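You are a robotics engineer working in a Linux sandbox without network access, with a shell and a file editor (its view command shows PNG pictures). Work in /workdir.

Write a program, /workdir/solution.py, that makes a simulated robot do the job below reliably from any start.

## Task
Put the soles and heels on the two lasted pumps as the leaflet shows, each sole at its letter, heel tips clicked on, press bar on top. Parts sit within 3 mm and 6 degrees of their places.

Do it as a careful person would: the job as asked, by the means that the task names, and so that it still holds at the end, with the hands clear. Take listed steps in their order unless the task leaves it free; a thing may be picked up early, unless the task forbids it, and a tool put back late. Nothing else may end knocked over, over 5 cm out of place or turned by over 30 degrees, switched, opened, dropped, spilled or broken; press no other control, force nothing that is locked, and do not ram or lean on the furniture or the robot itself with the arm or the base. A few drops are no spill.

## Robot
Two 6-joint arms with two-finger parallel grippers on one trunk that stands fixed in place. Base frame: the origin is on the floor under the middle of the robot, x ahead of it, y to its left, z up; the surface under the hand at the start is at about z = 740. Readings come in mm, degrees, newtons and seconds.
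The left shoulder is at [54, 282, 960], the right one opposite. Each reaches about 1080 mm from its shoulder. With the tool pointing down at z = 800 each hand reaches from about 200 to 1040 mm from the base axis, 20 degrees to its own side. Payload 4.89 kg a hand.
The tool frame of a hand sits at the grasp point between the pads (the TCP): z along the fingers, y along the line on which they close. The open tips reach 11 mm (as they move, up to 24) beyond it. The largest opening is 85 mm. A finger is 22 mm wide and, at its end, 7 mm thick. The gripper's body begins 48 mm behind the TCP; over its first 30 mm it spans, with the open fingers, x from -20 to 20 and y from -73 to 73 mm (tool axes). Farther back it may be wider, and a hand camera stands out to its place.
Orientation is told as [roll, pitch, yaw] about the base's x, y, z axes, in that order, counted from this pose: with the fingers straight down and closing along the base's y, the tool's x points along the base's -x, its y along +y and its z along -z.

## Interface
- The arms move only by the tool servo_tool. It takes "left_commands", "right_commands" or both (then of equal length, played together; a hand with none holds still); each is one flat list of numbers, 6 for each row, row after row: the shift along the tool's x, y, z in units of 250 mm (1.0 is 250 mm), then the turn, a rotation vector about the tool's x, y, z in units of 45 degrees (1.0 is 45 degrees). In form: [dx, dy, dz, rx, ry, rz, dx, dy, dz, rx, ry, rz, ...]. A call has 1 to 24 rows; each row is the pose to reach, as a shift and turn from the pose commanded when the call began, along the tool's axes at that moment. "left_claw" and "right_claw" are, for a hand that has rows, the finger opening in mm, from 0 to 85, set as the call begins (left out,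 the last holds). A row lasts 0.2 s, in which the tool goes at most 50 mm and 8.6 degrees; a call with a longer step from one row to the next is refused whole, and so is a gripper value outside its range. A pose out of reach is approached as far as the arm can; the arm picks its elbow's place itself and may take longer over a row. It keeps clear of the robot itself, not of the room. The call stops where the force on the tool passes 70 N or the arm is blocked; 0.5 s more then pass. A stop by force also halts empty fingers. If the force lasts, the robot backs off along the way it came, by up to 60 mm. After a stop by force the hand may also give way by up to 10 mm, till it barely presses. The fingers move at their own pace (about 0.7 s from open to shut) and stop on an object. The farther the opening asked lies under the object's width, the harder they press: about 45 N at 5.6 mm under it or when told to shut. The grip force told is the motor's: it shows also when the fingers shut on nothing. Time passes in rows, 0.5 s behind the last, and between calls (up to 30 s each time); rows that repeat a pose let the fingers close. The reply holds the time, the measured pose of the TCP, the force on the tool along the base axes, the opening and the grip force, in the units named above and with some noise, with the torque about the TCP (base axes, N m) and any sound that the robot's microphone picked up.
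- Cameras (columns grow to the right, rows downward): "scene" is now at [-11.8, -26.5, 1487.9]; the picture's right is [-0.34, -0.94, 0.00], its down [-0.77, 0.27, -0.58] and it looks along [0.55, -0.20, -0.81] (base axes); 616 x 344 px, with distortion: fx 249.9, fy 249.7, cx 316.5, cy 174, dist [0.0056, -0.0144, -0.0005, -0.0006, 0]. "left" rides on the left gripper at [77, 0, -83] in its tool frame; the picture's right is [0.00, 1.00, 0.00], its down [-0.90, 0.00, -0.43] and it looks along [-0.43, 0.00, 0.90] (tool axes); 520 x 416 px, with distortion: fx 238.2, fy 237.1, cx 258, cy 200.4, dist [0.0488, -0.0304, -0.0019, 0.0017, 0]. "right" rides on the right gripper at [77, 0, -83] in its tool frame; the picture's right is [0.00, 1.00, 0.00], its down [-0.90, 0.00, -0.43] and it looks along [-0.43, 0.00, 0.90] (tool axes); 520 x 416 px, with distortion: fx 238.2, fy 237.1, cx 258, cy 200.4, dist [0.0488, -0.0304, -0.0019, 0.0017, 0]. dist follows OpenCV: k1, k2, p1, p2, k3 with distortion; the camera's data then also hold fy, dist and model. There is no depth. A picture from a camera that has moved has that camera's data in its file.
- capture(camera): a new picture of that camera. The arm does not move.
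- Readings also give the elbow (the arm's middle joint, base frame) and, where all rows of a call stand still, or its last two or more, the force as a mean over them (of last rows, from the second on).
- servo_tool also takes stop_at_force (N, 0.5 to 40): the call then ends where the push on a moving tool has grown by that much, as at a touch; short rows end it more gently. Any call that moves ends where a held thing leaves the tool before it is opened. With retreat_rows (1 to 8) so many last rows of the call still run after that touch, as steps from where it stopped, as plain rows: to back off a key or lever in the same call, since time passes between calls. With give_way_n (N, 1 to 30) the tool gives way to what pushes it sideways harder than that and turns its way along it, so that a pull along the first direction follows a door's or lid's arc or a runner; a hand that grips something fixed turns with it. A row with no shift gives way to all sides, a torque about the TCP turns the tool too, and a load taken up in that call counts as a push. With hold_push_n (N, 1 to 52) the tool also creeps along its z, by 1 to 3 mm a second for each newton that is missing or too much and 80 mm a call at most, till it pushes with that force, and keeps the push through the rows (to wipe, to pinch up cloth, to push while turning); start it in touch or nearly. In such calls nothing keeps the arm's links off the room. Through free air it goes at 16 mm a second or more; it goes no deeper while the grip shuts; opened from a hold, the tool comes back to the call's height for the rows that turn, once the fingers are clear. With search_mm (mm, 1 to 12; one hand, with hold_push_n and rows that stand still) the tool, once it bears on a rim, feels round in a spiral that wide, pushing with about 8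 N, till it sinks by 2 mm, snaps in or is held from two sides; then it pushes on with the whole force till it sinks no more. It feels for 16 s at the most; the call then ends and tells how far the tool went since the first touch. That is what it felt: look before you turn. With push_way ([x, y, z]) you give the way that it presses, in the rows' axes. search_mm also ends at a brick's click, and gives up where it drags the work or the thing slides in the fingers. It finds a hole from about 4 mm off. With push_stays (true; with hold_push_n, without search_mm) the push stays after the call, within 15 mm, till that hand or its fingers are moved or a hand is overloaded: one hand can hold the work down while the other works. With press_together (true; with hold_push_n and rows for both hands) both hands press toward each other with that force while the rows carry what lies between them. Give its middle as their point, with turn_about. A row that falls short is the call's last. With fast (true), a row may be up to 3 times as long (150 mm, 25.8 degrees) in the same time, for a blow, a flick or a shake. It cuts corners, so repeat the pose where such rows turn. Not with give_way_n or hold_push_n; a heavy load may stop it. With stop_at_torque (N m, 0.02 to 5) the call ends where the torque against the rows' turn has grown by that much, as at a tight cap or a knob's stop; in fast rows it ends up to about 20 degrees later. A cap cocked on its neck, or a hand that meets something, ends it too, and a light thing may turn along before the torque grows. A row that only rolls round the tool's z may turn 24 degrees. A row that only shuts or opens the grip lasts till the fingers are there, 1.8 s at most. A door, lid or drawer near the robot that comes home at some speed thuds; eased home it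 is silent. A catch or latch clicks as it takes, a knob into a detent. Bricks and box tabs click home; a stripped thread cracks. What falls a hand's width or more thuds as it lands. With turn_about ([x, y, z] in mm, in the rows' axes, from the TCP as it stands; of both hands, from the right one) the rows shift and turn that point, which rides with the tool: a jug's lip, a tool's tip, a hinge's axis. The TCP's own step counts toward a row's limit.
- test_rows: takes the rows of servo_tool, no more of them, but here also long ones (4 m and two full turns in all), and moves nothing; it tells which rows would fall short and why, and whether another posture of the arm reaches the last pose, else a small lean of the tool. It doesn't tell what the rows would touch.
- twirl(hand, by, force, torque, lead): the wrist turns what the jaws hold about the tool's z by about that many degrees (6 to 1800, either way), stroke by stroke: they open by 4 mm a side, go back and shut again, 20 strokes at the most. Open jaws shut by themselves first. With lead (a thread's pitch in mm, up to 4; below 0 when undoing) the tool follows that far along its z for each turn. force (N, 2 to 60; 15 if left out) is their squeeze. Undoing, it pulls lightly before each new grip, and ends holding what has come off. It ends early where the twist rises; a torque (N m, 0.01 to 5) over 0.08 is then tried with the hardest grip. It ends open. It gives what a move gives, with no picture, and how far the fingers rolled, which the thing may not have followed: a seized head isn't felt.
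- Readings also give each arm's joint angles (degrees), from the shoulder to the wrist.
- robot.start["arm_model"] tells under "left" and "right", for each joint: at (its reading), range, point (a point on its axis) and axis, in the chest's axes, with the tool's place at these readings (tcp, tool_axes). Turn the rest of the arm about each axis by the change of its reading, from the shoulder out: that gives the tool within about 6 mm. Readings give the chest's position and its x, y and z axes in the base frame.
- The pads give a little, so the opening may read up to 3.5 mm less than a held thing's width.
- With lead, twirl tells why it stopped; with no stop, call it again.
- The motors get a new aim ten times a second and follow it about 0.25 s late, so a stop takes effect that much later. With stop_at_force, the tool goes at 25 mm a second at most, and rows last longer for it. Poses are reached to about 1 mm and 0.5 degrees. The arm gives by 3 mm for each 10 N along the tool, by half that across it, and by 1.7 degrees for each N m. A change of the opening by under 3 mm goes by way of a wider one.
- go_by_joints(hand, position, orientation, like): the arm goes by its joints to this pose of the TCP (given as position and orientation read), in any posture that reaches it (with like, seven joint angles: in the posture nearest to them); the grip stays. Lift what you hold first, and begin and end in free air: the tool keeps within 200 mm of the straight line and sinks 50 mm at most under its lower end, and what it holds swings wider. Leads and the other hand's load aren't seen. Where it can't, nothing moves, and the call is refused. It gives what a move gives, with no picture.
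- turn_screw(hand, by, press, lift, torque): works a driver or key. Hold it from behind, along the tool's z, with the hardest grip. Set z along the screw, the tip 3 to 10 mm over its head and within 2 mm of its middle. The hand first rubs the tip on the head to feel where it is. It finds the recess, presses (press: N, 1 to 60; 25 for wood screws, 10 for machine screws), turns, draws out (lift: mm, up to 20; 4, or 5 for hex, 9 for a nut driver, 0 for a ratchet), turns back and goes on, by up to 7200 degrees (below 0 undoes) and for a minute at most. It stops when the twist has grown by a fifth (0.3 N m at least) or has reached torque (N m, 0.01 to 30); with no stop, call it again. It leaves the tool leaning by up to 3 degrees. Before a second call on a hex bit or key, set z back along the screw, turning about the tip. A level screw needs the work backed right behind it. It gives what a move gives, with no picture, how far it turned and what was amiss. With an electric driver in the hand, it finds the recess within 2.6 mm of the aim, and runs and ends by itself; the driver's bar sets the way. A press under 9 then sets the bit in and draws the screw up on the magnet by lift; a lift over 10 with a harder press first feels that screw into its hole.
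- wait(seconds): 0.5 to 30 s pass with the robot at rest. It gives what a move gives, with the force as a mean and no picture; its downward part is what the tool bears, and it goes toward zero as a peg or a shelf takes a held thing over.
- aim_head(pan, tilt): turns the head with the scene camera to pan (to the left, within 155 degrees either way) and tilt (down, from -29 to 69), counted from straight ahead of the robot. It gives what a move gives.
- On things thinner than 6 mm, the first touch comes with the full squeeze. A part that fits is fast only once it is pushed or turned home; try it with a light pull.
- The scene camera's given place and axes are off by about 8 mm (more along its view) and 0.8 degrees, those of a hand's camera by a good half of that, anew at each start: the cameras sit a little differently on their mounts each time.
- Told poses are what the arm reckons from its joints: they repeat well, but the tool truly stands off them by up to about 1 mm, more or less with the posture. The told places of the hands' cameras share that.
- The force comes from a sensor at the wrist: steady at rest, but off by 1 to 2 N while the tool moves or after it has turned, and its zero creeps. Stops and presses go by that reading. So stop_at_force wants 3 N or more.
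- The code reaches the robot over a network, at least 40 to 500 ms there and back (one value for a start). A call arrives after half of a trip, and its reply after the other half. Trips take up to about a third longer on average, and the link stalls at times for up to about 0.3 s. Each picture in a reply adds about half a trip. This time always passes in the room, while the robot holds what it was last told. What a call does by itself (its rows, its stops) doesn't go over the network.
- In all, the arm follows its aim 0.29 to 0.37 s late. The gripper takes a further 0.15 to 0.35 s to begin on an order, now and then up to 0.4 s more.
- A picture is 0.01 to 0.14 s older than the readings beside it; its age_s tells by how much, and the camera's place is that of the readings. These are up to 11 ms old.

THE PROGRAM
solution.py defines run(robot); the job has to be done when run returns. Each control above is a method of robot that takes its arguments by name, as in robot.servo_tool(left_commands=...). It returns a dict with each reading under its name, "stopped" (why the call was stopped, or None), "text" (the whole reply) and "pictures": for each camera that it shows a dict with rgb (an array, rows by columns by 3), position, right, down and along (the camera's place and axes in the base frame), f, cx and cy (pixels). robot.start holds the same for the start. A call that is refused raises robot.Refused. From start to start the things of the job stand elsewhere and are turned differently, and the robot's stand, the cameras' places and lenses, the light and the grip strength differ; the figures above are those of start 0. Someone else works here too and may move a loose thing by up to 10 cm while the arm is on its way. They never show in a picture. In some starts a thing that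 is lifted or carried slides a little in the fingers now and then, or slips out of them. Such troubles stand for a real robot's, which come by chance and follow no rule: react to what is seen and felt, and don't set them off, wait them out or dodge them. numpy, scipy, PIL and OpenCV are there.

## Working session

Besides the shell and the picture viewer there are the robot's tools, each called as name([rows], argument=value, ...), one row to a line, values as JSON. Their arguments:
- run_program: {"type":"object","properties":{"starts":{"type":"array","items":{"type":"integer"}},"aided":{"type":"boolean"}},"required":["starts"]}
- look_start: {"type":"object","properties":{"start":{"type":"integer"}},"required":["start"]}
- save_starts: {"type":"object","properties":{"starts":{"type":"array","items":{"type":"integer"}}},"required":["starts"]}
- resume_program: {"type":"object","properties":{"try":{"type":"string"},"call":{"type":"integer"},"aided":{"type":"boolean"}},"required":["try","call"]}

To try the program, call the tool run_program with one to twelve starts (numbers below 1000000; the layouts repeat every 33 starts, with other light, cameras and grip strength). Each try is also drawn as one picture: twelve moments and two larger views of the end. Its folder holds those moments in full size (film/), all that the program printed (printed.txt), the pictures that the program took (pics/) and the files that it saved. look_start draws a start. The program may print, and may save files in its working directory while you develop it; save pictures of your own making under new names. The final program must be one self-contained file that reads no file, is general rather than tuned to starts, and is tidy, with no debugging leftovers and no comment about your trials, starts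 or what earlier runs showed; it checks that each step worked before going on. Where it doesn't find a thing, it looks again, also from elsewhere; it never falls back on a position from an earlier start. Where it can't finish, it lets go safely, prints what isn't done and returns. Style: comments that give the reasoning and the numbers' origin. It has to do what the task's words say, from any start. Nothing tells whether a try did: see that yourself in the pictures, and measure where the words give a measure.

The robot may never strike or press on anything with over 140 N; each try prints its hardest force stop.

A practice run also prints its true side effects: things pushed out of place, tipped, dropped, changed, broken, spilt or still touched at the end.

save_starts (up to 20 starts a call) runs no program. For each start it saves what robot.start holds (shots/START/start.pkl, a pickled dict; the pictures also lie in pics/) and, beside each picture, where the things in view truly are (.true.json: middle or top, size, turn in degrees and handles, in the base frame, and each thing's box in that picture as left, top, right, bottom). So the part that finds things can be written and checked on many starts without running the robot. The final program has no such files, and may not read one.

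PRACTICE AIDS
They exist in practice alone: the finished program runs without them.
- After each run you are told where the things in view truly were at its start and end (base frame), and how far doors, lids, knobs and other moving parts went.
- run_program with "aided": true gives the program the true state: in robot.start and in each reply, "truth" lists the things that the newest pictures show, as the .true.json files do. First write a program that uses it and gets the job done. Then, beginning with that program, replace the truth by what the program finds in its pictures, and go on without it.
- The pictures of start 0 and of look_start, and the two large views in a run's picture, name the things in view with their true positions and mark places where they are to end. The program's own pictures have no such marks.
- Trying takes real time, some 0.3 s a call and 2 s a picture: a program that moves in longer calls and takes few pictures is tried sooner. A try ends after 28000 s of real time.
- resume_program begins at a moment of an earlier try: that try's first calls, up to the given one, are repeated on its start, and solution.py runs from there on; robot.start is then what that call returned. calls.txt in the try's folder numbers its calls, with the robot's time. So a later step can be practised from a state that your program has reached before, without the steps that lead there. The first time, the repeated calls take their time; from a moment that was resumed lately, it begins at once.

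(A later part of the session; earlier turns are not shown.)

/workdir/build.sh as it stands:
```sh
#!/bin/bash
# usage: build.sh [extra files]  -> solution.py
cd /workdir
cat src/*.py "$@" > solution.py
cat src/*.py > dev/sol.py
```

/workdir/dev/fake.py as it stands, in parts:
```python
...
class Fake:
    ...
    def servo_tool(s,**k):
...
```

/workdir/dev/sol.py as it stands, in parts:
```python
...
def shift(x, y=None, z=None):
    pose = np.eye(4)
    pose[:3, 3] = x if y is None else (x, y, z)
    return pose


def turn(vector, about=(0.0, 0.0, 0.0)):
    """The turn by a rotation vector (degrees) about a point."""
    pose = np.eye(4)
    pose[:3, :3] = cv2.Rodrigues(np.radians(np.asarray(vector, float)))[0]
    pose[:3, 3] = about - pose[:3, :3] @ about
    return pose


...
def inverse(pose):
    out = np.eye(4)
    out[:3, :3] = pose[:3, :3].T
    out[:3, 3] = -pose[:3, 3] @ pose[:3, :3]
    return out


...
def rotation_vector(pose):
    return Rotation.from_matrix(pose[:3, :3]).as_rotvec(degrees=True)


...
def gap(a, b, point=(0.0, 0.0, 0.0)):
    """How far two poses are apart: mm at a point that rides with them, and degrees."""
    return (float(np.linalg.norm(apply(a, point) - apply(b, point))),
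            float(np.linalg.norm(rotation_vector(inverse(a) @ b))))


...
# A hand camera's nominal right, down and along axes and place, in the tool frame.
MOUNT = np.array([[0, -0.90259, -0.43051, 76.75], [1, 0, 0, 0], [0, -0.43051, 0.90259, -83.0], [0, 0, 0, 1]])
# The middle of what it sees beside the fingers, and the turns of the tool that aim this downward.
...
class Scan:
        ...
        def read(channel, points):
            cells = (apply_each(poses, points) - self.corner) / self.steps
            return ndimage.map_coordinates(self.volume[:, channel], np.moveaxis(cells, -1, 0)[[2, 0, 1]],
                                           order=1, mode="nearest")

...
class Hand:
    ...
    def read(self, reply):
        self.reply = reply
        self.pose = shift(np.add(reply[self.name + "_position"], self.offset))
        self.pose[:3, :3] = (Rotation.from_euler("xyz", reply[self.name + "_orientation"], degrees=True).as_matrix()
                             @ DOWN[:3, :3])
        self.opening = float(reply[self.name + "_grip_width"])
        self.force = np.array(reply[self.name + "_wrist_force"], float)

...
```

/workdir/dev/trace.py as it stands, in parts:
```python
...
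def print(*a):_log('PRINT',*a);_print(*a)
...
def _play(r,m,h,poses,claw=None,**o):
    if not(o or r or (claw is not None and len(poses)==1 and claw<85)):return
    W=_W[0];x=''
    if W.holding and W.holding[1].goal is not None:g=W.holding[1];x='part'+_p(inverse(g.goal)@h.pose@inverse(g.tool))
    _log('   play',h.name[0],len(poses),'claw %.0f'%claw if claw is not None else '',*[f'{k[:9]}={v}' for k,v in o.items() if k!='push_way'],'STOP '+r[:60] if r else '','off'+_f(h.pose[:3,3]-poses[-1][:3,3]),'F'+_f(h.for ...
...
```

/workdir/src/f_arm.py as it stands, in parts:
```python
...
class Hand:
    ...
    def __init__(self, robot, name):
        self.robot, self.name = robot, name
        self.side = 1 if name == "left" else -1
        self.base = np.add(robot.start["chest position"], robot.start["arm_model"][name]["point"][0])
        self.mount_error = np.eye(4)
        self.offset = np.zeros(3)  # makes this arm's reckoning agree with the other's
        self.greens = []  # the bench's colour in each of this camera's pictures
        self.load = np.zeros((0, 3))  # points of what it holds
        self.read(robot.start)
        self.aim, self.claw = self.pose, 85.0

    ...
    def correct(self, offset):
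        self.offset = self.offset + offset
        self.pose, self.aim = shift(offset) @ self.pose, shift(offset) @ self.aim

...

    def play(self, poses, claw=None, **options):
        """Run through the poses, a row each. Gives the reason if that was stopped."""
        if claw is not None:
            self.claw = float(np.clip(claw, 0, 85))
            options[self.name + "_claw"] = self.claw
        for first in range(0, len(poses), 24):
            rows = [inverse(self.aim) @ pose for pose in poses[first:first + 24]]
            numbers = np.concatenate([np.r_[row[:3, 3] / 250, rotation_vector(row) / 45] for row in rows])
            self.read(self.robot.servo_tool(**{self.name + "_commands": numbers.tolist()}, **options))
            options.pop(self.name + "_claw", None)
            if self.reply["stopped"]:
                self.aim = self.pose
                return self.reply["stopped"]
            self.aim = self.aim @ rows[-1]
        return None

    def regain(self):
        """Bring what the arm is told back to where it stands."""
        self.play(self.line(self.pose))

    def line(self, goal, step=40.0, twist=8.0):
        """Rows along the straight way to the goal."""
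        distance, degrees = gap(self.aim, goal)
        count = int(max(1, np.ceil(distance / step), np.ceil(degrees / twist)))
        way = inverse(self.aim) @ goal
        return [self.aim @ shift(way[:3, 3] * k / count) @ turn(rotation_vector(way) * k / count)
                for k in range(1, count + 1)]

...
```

```bash
cd /workdir && cat src/i_grip.py src/j_job.py dev/trace.py; tail -n +150 runs/012_start36/log.txt
```

```text
# ------------------------------------------------------------------------------------------------
# Choosing a grip
# ------------------------------------------------------------------------------------------------

def grip_sites(kind, only_to_move):
    """Where the pads can take the part: frame (on its underside, closing along y), width, height, penalty."""
    body = kind.body

    def across(x, penalty):
        y = kind.skin[np.abs(kind.skin[:, 0] - x) < 11, 1]
        slope = np.degrees(np.arctan2(body.bottom(x + 5) - body.bottom(x - 5), 10))
        return (shift(x, (y.min() + y.max()) / 2, body.bottom(x)) @ turn([0, -slope, 0]), np.ptp(y),
                float(body.top(x) - body.bottom(x)), penalty)

    def lengthwise(penalty):
        return flat([kind.centre[0], 0, 0], 90), body.high[0] - body.low[0], body.high[2], penalty

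    if kind is SHANK:  # best near its holes, where an error in heading matters least
        sites = [across(x, 0 if only_to_move else 0.05 * abs(x - 10)) for x in (-8, 10, 28, 50, 75, 100)]
        by_faces = [(frame @ shift(0, 0, 0.75) @ turn([roll, 0, 0]) @ shift(0, 0, -7), 1.5, 14.0, 1)
                    for frame, *_ in sites for roll in (90, -90)]
        return sites + by_faces * only_to_move
    if kind in SOLES.values():  # where its sides are parallel
        return [across(5, 3), across(50, 0), across(66, 1), across(140, 4)]
    if kind is BAR:
        return [across(x, abs(x) / 25) for x in (0, -30, 30, -60, 60)]
    if kind in (CORK, PAD):
        return [lengthwise(0), across(-10, 4)]
    return [across(8, 0), lengthwise(2.5)]


class Grip:
    """The tool's pose in the part's frame, and what the planner has worked out for it."""

    def __init__(self, tool, width, cost):
        self.tool, self.width, self.cost = tool, width, cost
        self.hand = self.opening = self.way_in = self.way_out = self.goal = self.drop = None


def possible_grips(thing, only_to_move):
    """The tool may lean about the line on which it closes; for a mere move also a little across it."""
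    grips = []
    for frame, width, height, penalty in grip_sites(thing.kind, only_to_move):
        if (thing.pose @ frame)[2, 2] < -0.3 and only_to_move:
            frame = frame @ turn([180, 0, 0], np.array([0, 0, height / 2]))
        for roll, pitch in itertools.product((0, -12, 12, -24, 24, -34, 34) if only_to_move else (0,), range(-70, 71, 10)):
            lean = turn([roll, 0, 0]) @ turn([0, pitch, 0])
            slant = angle((thing.pose @ frame @ lean)[:3, 2], UP)
            if slant > 68:
                continue
            corner = 11 * np.clip(pitch / 25, -1, 1)  # a leaning pad grips with its lower corner
            rise = (11 - abs(corner)) * abs(np.sin(np.radians(pitch))) - width / 2 * abs(np.tan(np.radians(roll)))
            for bite, flip in itertools.product({2.4, 3.3, 4.5, 6.5, max(height - 1.5, 3.3)}, (0, 180)):
                tool = (frame @ shift(0, 0, height - bite + rise) @ lean @ shift(-corner, 0, finger_reach(width))
                        @ DOWN @ turn([0, 0, flip]))
                shallow = 1.5 * max(4 - bite, 0) + 0.25 * max(height - 1.5 - bite, 0) + 0.1 * max(bite - height, 0)
                grips.append(Grip(tool, width, penalty + shallow + 0.06 * abs(pitch) + 0.2 * abs(roll) + 0.02 * slant))
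    return sorted(grips, key=lambda grip: grip.cost)


def along(pose, offsets, spacing=10):
    """The pose carried through these offsets, in small steps."""
    corners = np.vstack([np.zeros(3), offsets])
    return np.array([shift(point) @ pose for a, b in zip(corners, corners[1:])
                     for point in np.linspace(a, b, int(np.linalg.norm(b - a) / spacing) + 2)[1:]])


class Planner(Lookout):
    def ways_out(self, thing):
        """Ways to lift the part, with costs: straight up, or first aside from under a shoe or a ledge."""
        skin = thinned(thing.kind.skin, 80)
        near_jig = self.jig.distance(apply(inverse(self.jig_pose) @ thing.pose, skin)).min() < 70
        top = UP * (max(BENCH + SEAT + RISE - thing.low[2], 50) if near_jig else 50)
        ways = []
        for reach in (0, 20, 45, 80, 120):
            for aside, rise in itertools.product(circle(0, 0, reach, 16 if reach else 1), (8, 18)):
                way = [rise * UP, np.r_[aside, rise], np.r_[aside, 0] + top]
                room = self.room(along(thing.pose, way), skin, thing)
                # It may brush along what it leans on at first.
                ways.append((reach / 30 + 1.5 * max(-room[:2].min(), 0) + 1.5 * max(3 - room[2:].min(), 0), way))
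        return [way for way in sorted(ways, key=lambda way: way[0])[:12] if way[0] < 14]

    def check_pick(self, grip, thing, ways_out):
        """Fill in the opening and the ways in and out. Gives the cost of their tightness."""
        def body_room(poses, opening):
            return min(self.room(poses, body_points(opening)).min(), self.arm_room(grip.hand, poses).min() + 3)

        pose, choices = thing.pose @ grip.tool, []
        for play, way in itertools.product((8, 5, 3), (45 * UP, -45 * pose[:3, 2])):
            opening = min(grip.width + 2 * play, 85)
            poses = np.vstack([pose[None], along(pose, [3 * UP, way])])
            fingers = self.room(poses, finger_points(opening), thing)
            if fingers[0] > 0.3 and fingers[1:].min() > 1 and (body := body_room(poses, opening)) > 3:
                cost = 1.5 * max(3 - fingers[1:].min(), 0) + 0.3 * max(9 - body, 0) + 12 / play - 1.5
                choices.append((cost, opening, way))
                if cost < 0.9:
                    break
        if choices:
            cost, grip.opening, grip.way_in = min(choices, key=lambda choice: choice[0])
            gripper = np.vstack([finger_points(grip.width)[::2], body_points(grip.width)])
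            for further, grip.way_out in ways_out:
                poses = along(pose, grip.way_out, 15)
                if self.arm_room(grip.hand, poses).min() > 0 and self.room(poses, gripper, thing).min() > 2:
                    return cost + further
        return np.inf

    def check_place(self, grip, step):
        """Fill in the goal, and how far over it the fingers have to let go. Gives the cost."""
        camera = grip.tool @ MOUNT
        guide = np.array([0.0, 0.0, 0.0]) if step.kind is not BAR else grip.tool[:3, 3] * [1, 0, 0]
        seen = apply(inverse(camera), guide)
        cost = (0.15 * max(angle(camera[:3, 3] - guide, UP) - 45, 0)  # the camera has to see it in the fingers
                + 10 * max(abs(seen[1] / seen[2] + 0.1) - 0.5, 0))
        heights = np.array([0, 1, 2, 3, 4, 5, 6, 7, 8, 10, 12, 15, 25, 35, step.entry + 25])
        for place in step.places:
            goal = self.jig_pose @ place
            poses = np.array([shift(0, 0, height) @ goal @ grip.tool for height in heights])
            arm = self.arm_room(grip.hand, np.vstack([poses[[0, -1]], [poses[0] @ turn(tip) for tip in 4 * np.r_[np.eye(3), -np.eye(3)]]])).min()
            if arm < 0:
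                continue
            fingers = self.room(poses, np.vstack([finger_points(grip.width), finger_points(grip.width + 8)]))
            grip.drop = heights[np.argmax(fingers > -0.4)]
            body = self.room(poses[heights >= grip.drop], body_points(grip.width + 8)).min()
            if grip.drop <= 8 and fingers[heights >= grip.drop + 3].min() > 1.5 and body > 4:
                grip.goal = goal
                return cost + (1.0 if step.kind in (SHANK, CORK, PAD) else 0.5) * grip.drop + 0.2 * max(10 - body, 0)
        return np.inf

    def best_grip(self, thing, step=None, hands=None, limit=30.0):
        """The cheapest grip that takes the part to its place or, with no step, just off its spot."""
        best, grips = None, possible_grips(thing, step is None)
        ways_out = self.ways_out(thing)
        if not grips or not ways_out:
            return None
        poses, widths = thing.pose @ np.array([grip.tool for grip in grips]), np.array([grip.width for grip in grips])
        for hand in hands or self.hands:
            roomy = self.arm_room(hand, poses) > 0
            for width in set(widths):
                for points, least in ((body_points(width)[::3], 3), (finger_points(width + 6), 0.3)):
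                    some = roomy & (widths == width)
                    roomy[some] = self.room(poses[some], points, thing) > least
            for grip in map(copy.copy, itertools.compress(grips, roomy)):
                if grip.cost + ways_out[0][0] >= limit:
                    break
                grip.hand = hand
                grip.cost += 3 * sum(kind is thing.kind and old.hand is hand and max(gap(old.tool, grip.tool)) < 12
                                     for kind, old in self.failed_grips)
                if step:
                    grip.cost += self.check_place(grip, step)
                if grip.cost + ways_out[0][0] < limit:
                    grip.cost += self.check_pick(grip, thing, ways_out)
                    if grip.cost < limit:
                        best, limit = grip, grip.cost - 0.2
        return best

    def free_spot(self, grip, thing):
        """A pose on the open bench, within the right hand's easy reach, to lay the part down in."""
        kind, hand = thing.kind, grip.hand
        lying = turn([0, 20.5 if kind is SHANK else 11 if kind in SOLES.values() else 0, 0])
        spots = np.mgrid[320:600:20, -520:260:20, 0:1].reshape(3, -1).T + [0, 0, BENCH]
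        spots = spots[self.arm_room(self.hands[0], np.array([shift(spot + 30 * UP) @ DOWN for spot in spots])) > 30]
        spots = spots[np.linalg.norm((spots - self.hands[0].base)[:, :2], axis=1) < 780]
        gripper = np.vstack([finger_points(grip.width + 10), body_points(grip.width + 10)])
        for roll in (0, 12, -12, 24, -24, 36, -36, 90, -90):  # less than flat where the grip allows no more
            choices = []
            for heading in range(0, 360, 20):
                pose = turn([0, 0, heading]) @ lying @ turn([roll, 0, 0])
                pose[:3, 3] = -np.r_[apply(pose, kind.centre)[:2], apply(pose, kind.skin)[:, 2].min()]
                fall = max(0.3 - apply(pose @ grip.tool, gripper)[:, 2].min(), 0)
                if fall > 12:
                    break
                poses = np.array([shift(spot + fall * UP) @ pose for spot in spots])
                poses = poses[self.arm_room(hand, poses @ grip.tool) > 15]
                poses = poses[self.arm_room(hand, shift(50 * UP) @ poses @ grip.tool) > 15]
                if not len(poses):
                    continue
                points = np.vstack([kind.skin, kind.face, apply(grip.tool, gripper[::4])])
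                points = points[apply(pose, points)[:, 2] < 55]
                around = self.open_bench(apply_each(poses, points)[..., :2]).min(1)
                merit = np.minimum(around, 40) - 0.03 * np.linalg.norm(poses[:, :3, 3] - thing.centre, axis=1)
                choices.append((merit.max(), around[merit.argmax()], poses[merit.argmax()]))
            if choices:
                _, around, pose = max(choices, key=lambda choice: choice[0])
                if around > 6:
                    return pose
        raise Setback("no free spot for the " + kind.name)

    def open_bench(self, points):
        """How far points lie from anything that stands on the bench, as seen from above."""
        corner, taken = np.array([0, -1000]), np.ones((1000, 550), np.uint8)
        for thing in self.things:
            cv2.fillConvexPoly(taken, cv2.convexHull(np.int32((apply(thing.pose, thing.kind.skin)[:, :2] - corner) / 2)), 0)
        taken[:, :125] = 0  # the bench's front edge is at x = 195; stay 55 mm behind it
        return 2 * sample(cv2.distanceTransform(taken, cv2.DIST_L2, 5), (points - corner) / 2)


# ------------------------------------------------------------------------------------------------
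# The job
# ------------------------------------------------------------------------------------------------

class Cobbler(Planner):
    def __init__(self, robot):
        super().__init__(robot)
        self.steps = leaflet()
        self.holding = None  # the thing in a hand, and its grip

    def locate(self, step):
        """The loose part for this step. Of twins, the one that lies more to the shoe's side."""
        if not self.loose(step.kind):
            self.survey()
        if not self.loose(step.kind):
            raise Setback("no %s is to be seen" % step.kind.name)
        return max(self.loose(step.kind), key=lambda thing: step.side * thing.centre[1])

    def confirm(self, hand, thing):
        new = self.look_closely(hand, thing)
        self.things.remove(thing)
        if new is None:
            self.phantoms.append(thing)
            self.look_around(thing.centre)
            raise Setback("the %s is not where it was seen" % thing.kind.name)
        self.things.append(new)
        return new

    def plan(self, thing, step):
        """A grip that puts the part on or, if there is no good one, a grip to move it to open bench."""
        grip = step and self.best_grip(thing, step)
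        if not grip or grip.cost > 10:
            grip = self.best_grip(thing, limit=grip.cost - 7 if grip else 40) or grip
        return grip

    def take(self, thing, step):
        """Look at the part with the hand that will take it, since the arms' errors differ, and take it."""
        looked = []
        while True:
            grip = self.plan(thing, step)
            hand = grip.hand if grip else self.nearer_hand(apply(thing.pose, thing.kind.skin), 200)
            if hand in looked:
                break
            thing = self.confirm(hand, thing)
            looked.append(hand)
        if not grip:
            raise Setback("the fingers can't get at the " + thing.kind.name)
        self.pick(thing, grip)
        return grip

    def pick(self, thing, grip):
        hand, pose = grip.hand, thing.pose @ grip.tool
        above = shift(grip.way_in) @ pose
        self.use(hand)
        self.move(hand, above, grip.opening)
        self.failed_grips.append((thing.kind, grip))
        stopped = (hand.play(hand.line(shift(grip.way_in / 6) @ pose, 4), stop_at_force=6)
                   or hand.play(hand.line(pose, 1.5), stop_at_force=6))
        if stopped and gap(hand.pose, pose)[0] > 2:
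            hand.play(hand.line(above))
            raise Setback("the fingers met something over the " + thing.kind.name)
        hand.play([hand.aim], grip.width - 10)
        if not -4.5 < hand.opening - grip.width < 3:
            hand.play([hand.aim], grip.opening)
            hand.play(hand.line(above))
            raise Setback("the fingers did not close on the %s as they should" % thing.kind.name)
        self.things.remove(thing)
        self.holding = thing, grip
        hand.load = apply(inverse(grip.tool), thing.kind.skin)
        hand.play(list(along(hand.aim, grip.way_out[:1], 4)) + list(along(hand.aim, grip.way_out, 15)[1:]))
        self.sight()
        self.failed_grips.pop()

    def check_hold(self):
        thing, grip = self.holding
        if grip.hand.opening < grip.width - 6:
            self.holding, grip.hand.load = None, grip.hand.load[:0]
            raise Setback("the %s slipped out" % thing.kind.name)

    def sight(self):
        """See how the part sits in the fingers. Gives how far that is from what was thought."""
        self.check_hold()
        thing, grip = self.holding
        kind, picture = thing.kind, grip.hand.look()
        best = -1, None
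        for slide, pitch in itertools.product((0, -4, 4, -9, 9), (0, -10, 10, -22, 22)):
            slip = shift(slide, 0, 0) @ turn([0, pitch, 0], UP * finger_reach(grip.width))
            pose, share = fit(kind, picture.tool @ slip @ inverse(grip.tool), [picture], (6, 4, 2.5, 1.5, 1.5),
                              (3, 3, 2, 3, 3, 3))
            best = max(best, (share, pose), key=lambda trial: trial[0])
            if share > 0.6:
                break
        if best[0] < 0.35:
            raise Setback("the %s is not to be made out in the fingers" % kind.name)
        before, grip.tool = grip.tool, inverse(best[1]) @ picture.tool
        grip.hand.load = apply(inverse(grip.tool), kind.skin)
        return gap(inverse(before), inverse(grip.tool))

    def let_go(self, rise):
        thing, grip = self.holding
        hand = grip.hand
        hand.play([hand.aim], grip.width + 8)
        self.holding, hand.load = None, hand.load[:0]
        hand.play([shift(0, 0, height) @ hand.aim for height in (2, 6, 14, 30, rise)])

    def lay_down(self):
        thing, grip = self.holding
        hand, spot = grip.hand, self.free_spot(grip, thing)
        self.move(hand, shift(0, 0, 30) @ spot @ grip.tool)
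        self.check_hold()
        (hand.play(hand.line(shift(0, 0, 6) @ spot @ grip.tool, 4), stop_at_force=5)
         or hand.play(hand.line(spot @ grip.tool, 1.5), stop_at_force=5))
        self.let_go(50)
        self.things.append(Thing(thing.kind, spot))

    def put_on(self, step):
        grip = self.holding[1]
        hand = grip.hand

        def at(height):
            return shift(0, 0, height) @ grip.goal @ grip.tool

        def height():
            return (hand.pose @ inverse(grip.tool))[2, 3] - grip.goal[2, 3]

        self.move(hand, at(step.entry + 30))
        self.sight()
        for attempt in range(3):
            hand.play(hand.line(at(step.entry + 10)) + [at(step.entry + 10)])
            self.sight()
            hand.play(hand.line(at(max(step.entry, grip.drop) + 3), 4))
            stopped = hand.play(hand.line(at(max(step.entry - 8, -2)), 1.2), stop_at_force=7)
            if not stopped or height() < max(step.entry - 4, grip.drop + 2):
                break
        else:
            raise Setback("the %s doesn't go on" % step.kind.name)
        if step.entry > 12:
            self.sight()
        if not stopped and step.entry - 8 > grip.drop + 3:
            stopped = hand.play(hand.line(shift(0, 0, grip.drop + 3 - height()) @ hand.aim, 2.5), stop_at_force=10)
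        if not stopped:
            hand.play(hand.line(shift(0, 0, -2.5 - height()) @ hand.aim, 1.2), stop_at_force=5)
        if step.kind is TIP:
            for push in (10, 20, 30, 40, 50):
                hand.play([hand.aim] * 4, hold_push_n=push, push_way=(-UP @ hand.aim[:3, :3]).tolist())
                hand.aim = hand.pose
                if "click" in hand.reply["text"]:
                    break
        self.let_go(45)

    def inspect(self, step, hand, goal):
        pictures = []
        step.thing = Thing(step.kind, goal)
        step.thing.fitted = True
        self.things.append(step.thing)
        for _ in range(2):
            pictures.append(self.view(hand, apply(goal, step.kind.rim[:, 0]), 150 + 0.5 * step.kind.radius, used=pictures))
        pose, share = fit(step.kind, goal, pictures)
        return inverse(goal) @ pose, share

    def do(self, step):
        for _ in range(4):
            try:
                if self.holding:
                    self.lay_down()
                grip = self.take(self.locate(step), step)
                if grip.goal is not None:
                    self.put_on(step)
                    self.inspect(step, grip.hand, grip.goal)
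                    return
            except Setback as trouble:
                print("%s: %s" % (step.name, trouble))

    def work(self):
        self.find_jig()
        self.survey()
        for step in self.steps:
            self.do(step)
        for hand in self.hands:
            self.use(hand)


def run(robot):
    Cobbler(robot).work()

# ---- dev wrapper: log and record ----
import pickle as _pk, time as _tm, traceback as _tb
_LOG=[];_REC=[]
def _f(v,n=1):return '('+' '.join(f'{x:.{n}f}' for x in np.ravel(v))+')'
def _p(T):return _f(T[:3,3])+_f(rotation_vector(T))
def _t(t):return f'{t.kind.name} {t.merit:.2f}{_f(t.centre,0)}h{heading_of(t.pose):.0f} t{angle(t.pose[:3,2],UP):.0f}' if t else 'None'
def _log(*a):_LOG.append(f'{len(_REC)} '+' '.join(str(x) for x in a))
_print=print
def print(*a):_log('PRINT',*a);_print(*a)
def _g(g):
    if not g:return 'None'
    return f"{g.hand.name[0]} c{g.cost:.1f} tip{_f(apply(g.tool,[0,0,finger_reach(g.width)]))} z{_f(g.tool[:3,2],2)} x{_f(g.tool[:3,0],1)} w{g.width:.0f}/{g.opening:.0f} drop {g.drop} out{_f(g.way_out[1],0)}"
def _wrap(cls,name,after=None,before=None):
    f=getattr(cls,name,None)
    if f is None:return
    def g(*a,**k):
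        m=before(*a,**k) if before else None
        r=f(*a,**k)
        if after:after(r,m,*a,**k)
        return r
    setattr(cls,name,g)
_W=[]
def _play(r,m,h,poses,claw=None,**o):
    if not(o or r or (claw is not None and len(poses)==1 and claw<85)):return
    W=_W[0];x=''
    if W.holding and W.holding[1].goal is not None:g=W.holding[1];x='part'+_p(inverse(g.goal)@h.pose@inverse(g.tool))
    _log('   play',h.name[0],len(poses),'claw %.0f'%claw if claw is not None else '',*[f'{k[:9]}={v}' for k,v in o.items() if k!='push_way'],'STOP '+r[:60] if r else '','off'+_f(h.pose[:3,3]-poses[-1][:3,3]),'F'+_f(h.force),'w',h.opening,x,*[f'{k}={v}' for k,v in h.reply.items() if 'sound' in k or 'heard' in k])
_wrap(Hand,'play',_play)
_wrap(Cobbler,'__init__',lambda r,m,W,*a:_W.insert(0,W))
_wrap(Cobbler,'find_jig',lambda r,m,W:_log('jig',_p(W.jig_pose),*[_p(h.mount_error)+_f(h.offset) for h in W.hands]))
_wrap(Cobbler,'survey',lambda r,m,W:_log('survey',' | '.join(_t(t) for t in W.things if not t.fitted and t.kind.name!='clutter')))
_wrap(Cobbler,'look_around',lambda r,m,W,*a,**k:_log('around',' | '.join(_t(t) for t in W.things if t not in m)),lambda W,*a,**k:list(W.things))
_wrap(Cobbler,'do',None,lambda W,s:_log('STEP',s.name,round(_tm.process_time())))
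_wrap(Cobbler,'look_closely',lambda r,m,W,h,t,**k:_log(' close',h.name[0],_t(r)))
_wrap(Cobbler,'pick',None,lambda W,t,g:_log(' pick',_g(g)))
_wrap(Cobbler,'free_spot',lambda r,m,*a:_log(' spot',_p(r)))
_fit=fit;_last=[0,0]
def fit(*a,**k):
    r=_fit(*a,**k);_last[0]=max(_last[0],r[1]);_last[1]+=1;return r
def _s0(W,*a,**k):_last[:]=[0,0];return W.holding[1].tool
_wrap(Cobbler,'sight',lambda r,m,W,*a,**k:_log('  sight %.2f/%d'%tuple(_last),_p(m@inverse(W.holding[1].tool)),getattr(W,'note','')),_s0)
_wrap(Cobbler,'inspect',lambda r,m,W,s,*a:_log(' inspect',_p(r[0]),round(r[1],2)))
class _Spy:
    def __init__(s,r):s._r=r
    def __getattr__(s,n):
        f=getattr(s._r,n)
        if n in('start','Refused'):return f
        def g(**k):
            r=f(**k);c=dict(r)
            if c.get('pictures'):c['pictures']={a:dict(b,rgb=cv2.imencode('.png',b['rgb'],[cv2.IMWRITE_PNG_COMPRESSION,1])[1]) for a,b in c['pictures'].items()}
            _REC.append((n,k,c));return r
        return g
_run=run
def run(robot):
    try:_run(_Spy(robot))
    except Exception:
        _LOG.append(_tb.format_exc());raise
    finally:
        open('log.txt','w').write('\n'.join(_LOG)+'\n')
        if not hasattr(robot,'replay'):_pk.dump((robot.start,_REC),open('rec.pkl','wb'))
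    pictures.append(self.view(hand, apply(thing.pose, kind.rim[:, 0]), 150 + 0.6 * kind.radius, used=pictures))
                    ~~~~~~~~~^^^^^^^^^^^^^^^^^^^^^^^^^^^^^^^^^^^^^^^^^^^^^^^^^^^^^^^^^^^^^^^^^^^^^^^^^^^^^^^^^
  File "solution.py", line 1129, in view
    self.move(hand, pose)
    ~~~~~~~~~^^^^^^^^^^^^
  File "solution.py", line 1079, in move
    hand.regain()
    ~~~~~~~~~~~^^
  File "solution.py", line 930, in regain
    self.play(self.line(self.pose))
    ~~~~~~~~~^^^^^^^^^^^^^^^^^^^^^^
  File "solution.py", line 1630, in g
    r=f(*a,**k)
  File "solution.py", line 920, in play
    self.read(self.robot.servo_tool(**{self.name + "_commands": numbers.tolist()}, **options))
              ~~~~~~~~~~~~~~~~~~~~~^^^^^^^^^^^^^^^^^^^^^^^^^^^^^^^^^^^^^^^^^^^^^^^^^^^^^^^^^^
  File "solution.py", line 1661, in g
    r=f(**k);c=dict(r)
           ~~~~~~~~~~~~^^
Refused: row 1 steps farther than a row can; nothing moved
```

View /workdir/runs/012_start36/film.png

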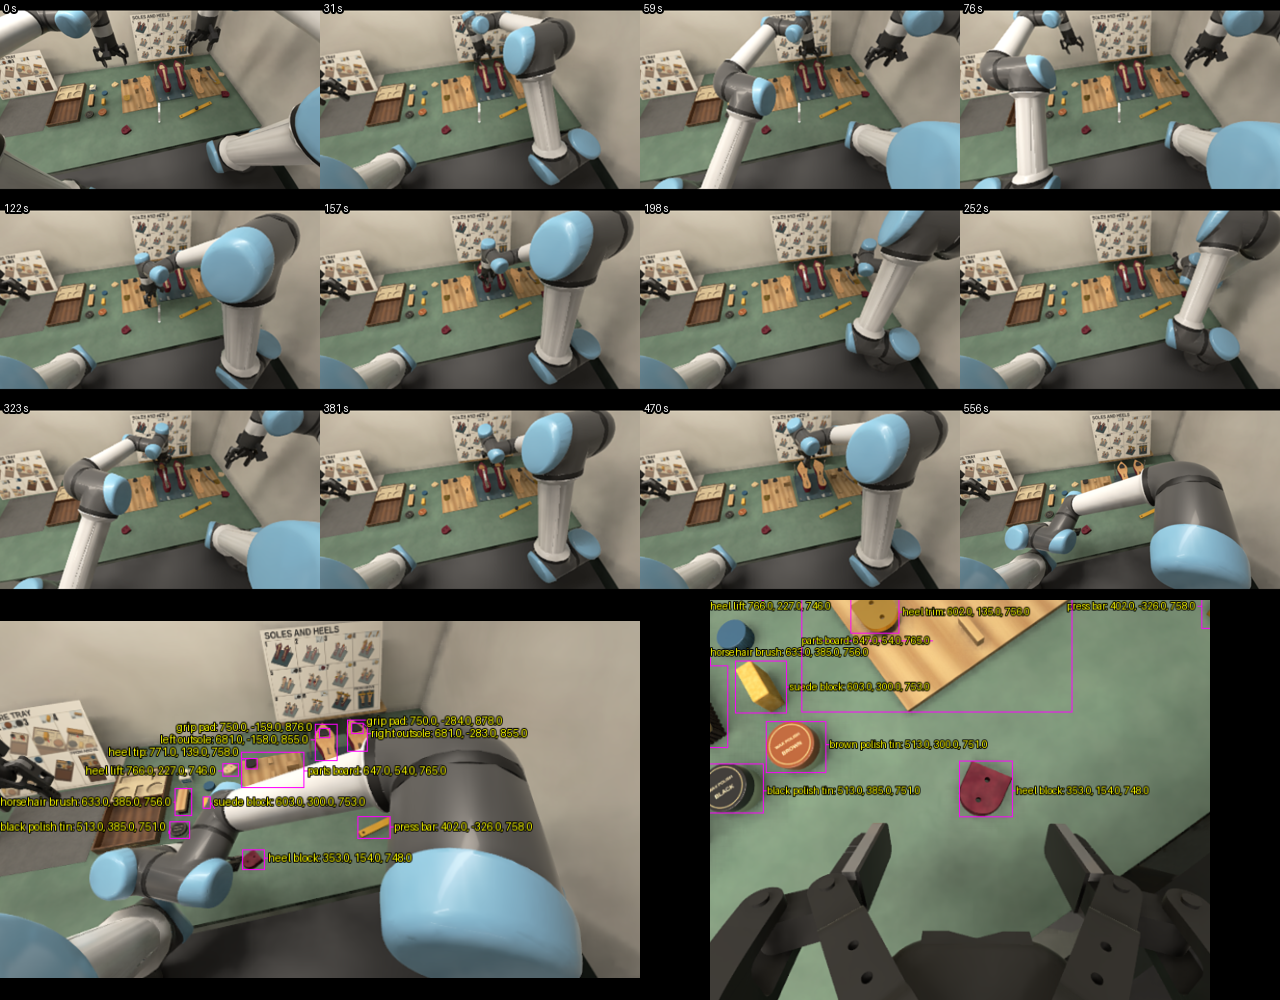

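```bash
cd /workdir && tail -5 runs/012_start36/calls.txt | cut -c1-400; ls runs/012_start36/pics | wc -l; ls runs/012_start36/pics | tail -6; du -sh runs/012_start36 runs; cat runs/012_start36/printed.txt | cut -c1-200 | head; ls -la runs/011_start45; df -h /workdir | tail -1; cat $(ls runs/012_start36/pics/*.json | tail -1) | cut -c1-600
```

```text
273 548.2 s servo_tool
274 548.3 s capture
275 551.0 s servo_tool
276 551.1 s capture
277 555.3 s servo_tool
178
306_right.json
306_right.png
314_right.json
314_right.png
317_right.json
317_right.png
28M	runs/012_start36
762M	runs
steel shank on pump R: the fingers did not close on the steel shank as they should
steel shank on pump R: the fingers did not close on the steel shank as they should
steel shank on pump R: the fingers did not close on the steel shank as they should
steel shank on pump R: the fingers did not close on the steel shank as they should
Traceback (most recent call last):
  File "solution.py", line 1667, in run
total 32528
drwxr-xr-x  4 agent agent     4096 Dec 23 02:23 .
drwxr-xr-x 22 agent agent     4096 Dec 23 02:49 ..
-rw-r--r--  1 agent agent     1888 Jan  1  1970 calls.txt
drwxr-xr-x  2 agent agent     4096 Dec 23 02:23 film
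-rw-r--r--  1 agent agent  1303737 Jan  1  1970 film.png
drwxr-xr-x  2 agent agent     4096 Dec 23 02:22 pics
-rw-r--r--  1 agent agent        7 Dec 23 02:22 printed.txt
-rw-r--r--  1 agent agent    44801 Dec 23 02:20 solution.py
-rw-r--r--  1 agent agent 31929054 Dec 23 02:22 survey.pkl
/dev/vda        252G  2.6G   79G   4% /
{"position": [691.3, -283.9, 1029.4], "right": [-0.9405, 0.0071, -0.3397], "down": [-0.0615, 0.9797, 0.1906], "along": [0.3341, 0.2001, -0.9211], "f": 238.2, "cx": 258.0, "cy": 200.4, "fy": 237.1, "dist": [0.0488, -0.0304, -0.0019, 0.0017, 0], "model": "radial", "age_s": 0.034}
```

```bash
cd /workdir && python3 - <<'E'
import re
p='src/d_vision.py';s=open(p).read()
s=s.replace('''MOUNT = np.array([[0, -0.90259, -0.43051, 76.75], [1, 0, 0, 0], [0, -0.43051, 0.90259, -83.0], [0, 0, 0, 1]])''','''MOUNT = shift(76.75, 0, -83) @ turn([0, -25.5, 0]) @ turn([0, 0, 90])''')
open(p,'w').write(s)
E
./build.sh; cd dev; OMP_NUM_THREADS=1 python3 -c "
from sol import *
print(MOUNT.round(5))"; cd ..
cat > dev/x1.py <<'E'
def run(robot):
    def go(rows,**k):
        r=robot.servo_tool(right_commands=[v for row in rows for v in np.array(row)/([250]*3+[45]*3)],**k)
        print(r['right_position'],r['right_orientation'],r['stopped'],'|',r['text'][:330].replace('\n',' '))
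        return r
    r=go([[0,0,0,0,0,0]]);print(list(r))
    go([[-40*k,0,0,0,0,0] for k in range(1,4)]+[[-120,0,-40*k,0,0,0] for k in range(1,14)])
    go([[0,0,0,0,0,0]])
    go([[20,0,20,0,0,0]])
    go([[20,0,20,0,0,0]])
E
./build.sh dev/x1.py
```

```text
[[  0.       -0.90259  -0.43051  76.75   ]
 [  1.        0.        0.        0.     ]
 [  0.       -0.43051   0.90259 -83.     ]
 [  0.        0.        0.        1.     ]]
```

run_program(starts=[0], aided=true)

```text
start 0: the program ran to its end; ended at 8 s after 5 calls; force stops 0; side effects: none; picture: runs/013_start0/film.png
truly, at the start (base frame, mm): steel shank middle [412.0, 136.0, 752.0], turned -176.0 degrees; cork filler middle [736.0, 159.0, 755.0], turned -84.0 degrees; left outsole middle [693.0, 77.0, 774.0], turned -84.0 degrees; grip pad middle [814.0, 167.0, 756.0], turned -84.0 degrees; heel block middle [518.0, 256.0, 754.0], turned 43.0 degrees; heel trim middle [636.0, 227.0, 756.0], turned -84.0 degrees; heel lift middle [725.0, 270.0, 752.0], turned 88.0 degrees; steel shank middle [593.0, -566.0, 764.0], turned 85.0 degrees; cork filler middle [646.0, -471.0, 755.0], turned -92.0 degrees; right outsole middle [484.0, -419.0, 754.0], turned -98.0 degrees; grip pad middle [723.0, -474.0, 756.0], turned -92.0 degrees; heel block middle [418.0, -555.0, 752.0], turned 23.0 degrees; heel trim middle [550.0, -545.0, 756.0], turned -93.0 degrees; heel lift middle [827.0, -502.0, 746.0], turned -75.0 degrees; press bar middle [455.0, -168.0, 758.0], turned -89.0 degrees; heel tip middle [804.0, 244.0, 758.0], turned -84.0 degrees
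truly, at the end (base frame, mm): steel shank middle [412.0, 136.0, 752.0], turned -176.0 degrees; cork filler middle [736.0, 159.0, 755.0], turned -84.0 degrees; left outsole middle [693.0, 77.0, 774.0], turned -84.0 degrees; grip pad middle [814.0, 167.0, 756.0], turned -84.0 degrees; heel block middle [518.0, 256.0, 754.0], turned 43.0 degrees; heel trim middle [636.0, 227.0, 756.0], turned -84.0 degrees; heel lift middle [725.0, 270.0, 752.0], turned 88.0 degrees; steel shank middle [593.0, -566.0, 764.0], turned 85.0 degrees; cork filler middle [646.0, -471.0, 755.0], turned -92.0 degrees; right outsole middle [484.0, -419.0, 754.0], turned -98.0 degrees; grip pad middle [723.0, -474.0, 756.0], turned -92.0 degrees; heel trim middle [550.0, -545.0, 756.0], turned -93.0 degrees; heel lift middle [827.0, -502.0, 746.0], turned -75.0 degrees; press bar middle [455.0, -168.0, 758.0], turned -89.0 degrees; heel tip middle [804.0, 244.0, 758.0], turned -84.0 degrees; heel tip middle [718.0, -552.0, 758.0], turned -92.0 degrees
[662.1, -351.1, 1083.1] [-0.1, 0.0, 0.1] None | t: 0.9 left_position: [580.9, 264.7, 1113.6] left_orientation: [0.0, 0.0, 0.0] left_wrist_force: [-0.6, 0.4, -0.3] left_mean force: [-0.29, 0.42, 0.04] left_ft_torque: [-0.06, -0.09, 0.0] left_grip_width: 85.1 left_grasp_force: 0.0 left_joint angles: [2.3, 4.8, 0.0, 89.3, 94.1, 90.0, 2.3] left_elbow: [95.1, 412.0, 1384.1] right_
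['stopped', 'text', 't', 'left_position', 'left_orientation', 'left_wrist_force', 'left_mean force', 'left_ft_torque', 'left_grip_width', 'left_grasp_force', 'left_joint angles', 'left_elbow', 'right_position', 'right_orientation', 'right_wrist_force', 'right_mean force', 'right_ft_torque', 'right_grip_width', 'right_grasp_force', 'right_joint angles', 'right_elbow', "right joints allow a turn about the tool's z of", 'chest position', 'chest axes', 'head pan, tilt', 'truth', 'pictures']
[780.0, -350.6, 1262.0] [-0.1, -0.2, 0.1] None | t: 4.2 left_position: [580.9, 264.6, 1113.7] left_orientation: [0.0, 0.0, 0.0] left_wrist_force: [-0.5, 0.0, -0.9] left_ft_torque: [0.0, -0.06, 0.0] left_grip_width: 85.1 left_grasp_force: 0.0 left_joint angles: [2.3, 4.8, 0.0, 89.3, 94.1, 90.0, 2.4] left_elbow: [95.1, 411.9, 1383.0] right_position: [780.0, -350.6, 1262.0] right
[780.1, -350.7, 1262.0] [-0.1, -0.3, 0.1] None | t: 6.0 left_position: [580.9, 264.6, 1113.7] left_orientation: [0.0, 0.0, 0.0] left_wrist_force: [-0.6, 0.3, -0.8] left_mean force: [-0.53, 0.18, -0.97] left_ft_torque: [-0.04, -0.08, 0.0] left_grip_width: 85.1 left_grasp_force: 0.0 left_joint angles: [2.3, 4.8, 0.0, 89.3, 94.1, 90.0, 2.4] left_elbow: [95.1, 411.9, 1383.0] right
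[760.7, -350.9, 1241.5] [0.0, -0.1, 0.1] None | t: 7.1 left_position: [580.9, 264.4, 1113.7] left_orientation: [0.0, 0.0, 0.0] left_wrist_force: [-0.6, 0.2, -1.1] left_ft_torque: [-0.04, -0.08, 0.01] left_grip_width: 85.1 left_grasp_force: 0.0 left_joint angles: [2.3, 4.8, 0.0, 89.2, 94.1, 90.0, 2.3] left_elbow: [95.1, 411.9, 1383.0] right_position: [760.7, -350.9, 1241.5] ri
[741.1, -350.9, 1221.3] [-0.1, -0.2, 0.1] None | t: 8.1 left_position: [581.1, 264.6, 1113.6] left_orientation: [0.0, 0.0, 0.0] left_wrist_force: [-0.1, 0.4, -0.8] left_ft_torque: [-0.07, -0.02, 0.0] left_grip_width: 85.1 left_grasp_force: 0.1 left_joint angles: [2.3, 4.8, 0.0, 89.3, 94.1, 90.0, 2.3] left_elbow: [96.1, 411.8, 1383.0] right_position: [741.1, -350.9, 1221.3] rig
```

```bash
cd /workdir && python3 - <<'E'
import re,glob
p='src/f_arm.py';s=open(p).read()
a=s.index('    def play(');b=s.index('    def line(')
s=s[:a]+'''    def play(self, poses, claw=None, **options):
        """Run through the poses, a row each. Gives the reason if that was stopped."""
        if claw is not None:
            self.claw = float(np.clip(claw, 0, 85))
            options[self.name + "_claw"] = self.claw
        for first in range(0, max(len(poses) - 1, 1), 23):  # each further call begins with the last one's end
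            if first and max(gap(self.pose, poses[first])) > 8:
                return "it fell short"
            rows = [inverse(self.pose) @ pose for pose in poses[first:first + 24]]
            numbers = np.concatenate([np.r_[row[:3, 3] / 250, rotation_vector(row) / 45] for row in rows])
            self.read(self.robot.servo_tool(**{self.name + "_commands": numbers.tolist()}, **options))
            options.pop(self.name + "_claw", None)
            if self.reply["stopped"]:
                return self.reply["stopped"]
        return None

    def set_claw(self, opening):
        return self.play([self.pose], opening)

'''+s[b:]
s=s.replace("self.aim, self.claw = self.pose, 85.0","self.claw = 85.0").replace("self.pose, self.aim = shift(offset) @ self.pose, shift(offset) @ self.aim","self.pose = shift(offset) @ self.pose").replace('self.aim','self.pose')
open(p,'w').write(s)
for p in ['src/g_world.py','src/h_look.py','src/j_job.py']:
    s=open(p).read()
    s=re.sub(r'hand\.play\(\[hand\.aim\], ([^\n]*)\)\n',r'hand.set_claw(\1)\n',s)
    s=s.replace("            hand.regain()\n","").replace("                hand.aim = hand.pose\n","")
    s=re.sub(r'(hand|other)\.aim\b',r'\1.pose',s)
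    open(p,'w').write(s)
p='dev/trace.py';s=open(p).read()
s=s.replace("dict(b,rgb=cv2.imencode('.png',b['rgb'],[cv2.IMWRITE_PNG_COMPRESSION,1])[1])","dict(b,rgb=None)")
s=s.replace("def _play(r,m,h,poses,claw=None,**o):\n","def _play(r,m,h,poses,claw=None,**o):\n")
open(p,'w').write(s)
E
grep -n "\.aim\b" src/*.py; ./build.sh dev/trace.py
```

```text
(no output)
```

run_program(starts=[36], aided=true)

```text
start 36: the program ran to its end; ended at 842 s after 481 calls; force stops 0; side effects: none; picture: runs/014_start36/film.png
truly, at the start (base frame, mm): steel shank middle [434.0, -73.0, 752.0], turned 80.0 degrees; cork filler middle [697.0, 59.0, 755.0], turned -88.0 degrees; left outsole middle [648.0, -19.0, 774.0], turned -88.0 degrees; grip pad middle [775.0, 61.0, 756.0], turned -88.0 degrees; heel block middle [353.0, 154.0, 748.0], turned -148.0 degrees; heel trim middle [602.0, 135.0, 756.0], turned -88.0 degrees; heel lift middle [766.0, 227.0, 746.0], turned -134.0 degrees; steel shank middle [669.0, -556.0, 761.0], turned 92.0 degrees; cork filler middle [702.0, -498.0, 755.0], turned -89.0 degrees; right outsole middle [650.0, -422.0, 774.0], turned -89.0 degrees; grip pad middle [780.0, -497.0, 756.0], turned -89.0 degrees; heel block middle [481.0, -588.0, 752.0], turned -15.0 degrees; heel trim middle [611.0, -578.0, 756.0], turned -89.0 degrees; heel lift middle [691.0, -663.0, 746.0], turned -22.0 degrees; press bar middle [402.0, -326.0, 758.0], turned -75.0 degrees; heel tip middle [770.0, 139.0, 758.0], turned -88.0 degrees
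truly, at the end (base frame, mm): left outsole middle [682.0, -157.0, 855.0], turned -90.0 degrees; grip pad middle [749.0, -160.0, 878.0], turned -90.0 degrees; heel block middle [353.0, 154.0, 748.0], turned -148.0 degrees; heel trim middle [586.0, -164.0, 840.0], turned -91.0 degrees; heel lift middle [587.0, -164.0, 848.0], turned -91.0 degrees; right outsole middle [682.0, -283.0, 855.0], turned -90.0 degrees; grip pad middle [749.0, -282.0, 876.0], turned -91.0 degrees; heel block middle [587.0, -276.0, 846.0], turned -90.0 degrees; heel trim middle [587.0, -276.0, 856.0], turned -90.0 degrees; heel lift middle [587.0, -276.0, 864.0], turned -91.0 degrees; press bar middle [750.0, -221.0, 898.0], turned 90.0 degrees; heel tip middle [587.0, -164.0, 876.0], turned -91.0 degrees; heel tip middle [587.0, -276.0, 876.0], turned -90.0 degrees; black polish tin middle [513.0, 385.0, 751.0], turned -90.0 degrees; brown polish tin middle [513.0, 300.0, 751.0], turned -90.0 degrees
heel block on pump L: the right hand did not get there: it fell short
heel block on pump L: the right hand did not get there: it fell short
heel block on pump L: the right hand did not get there: it fell short
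heel block on pump L: the right hand did not get there: it fell short
```

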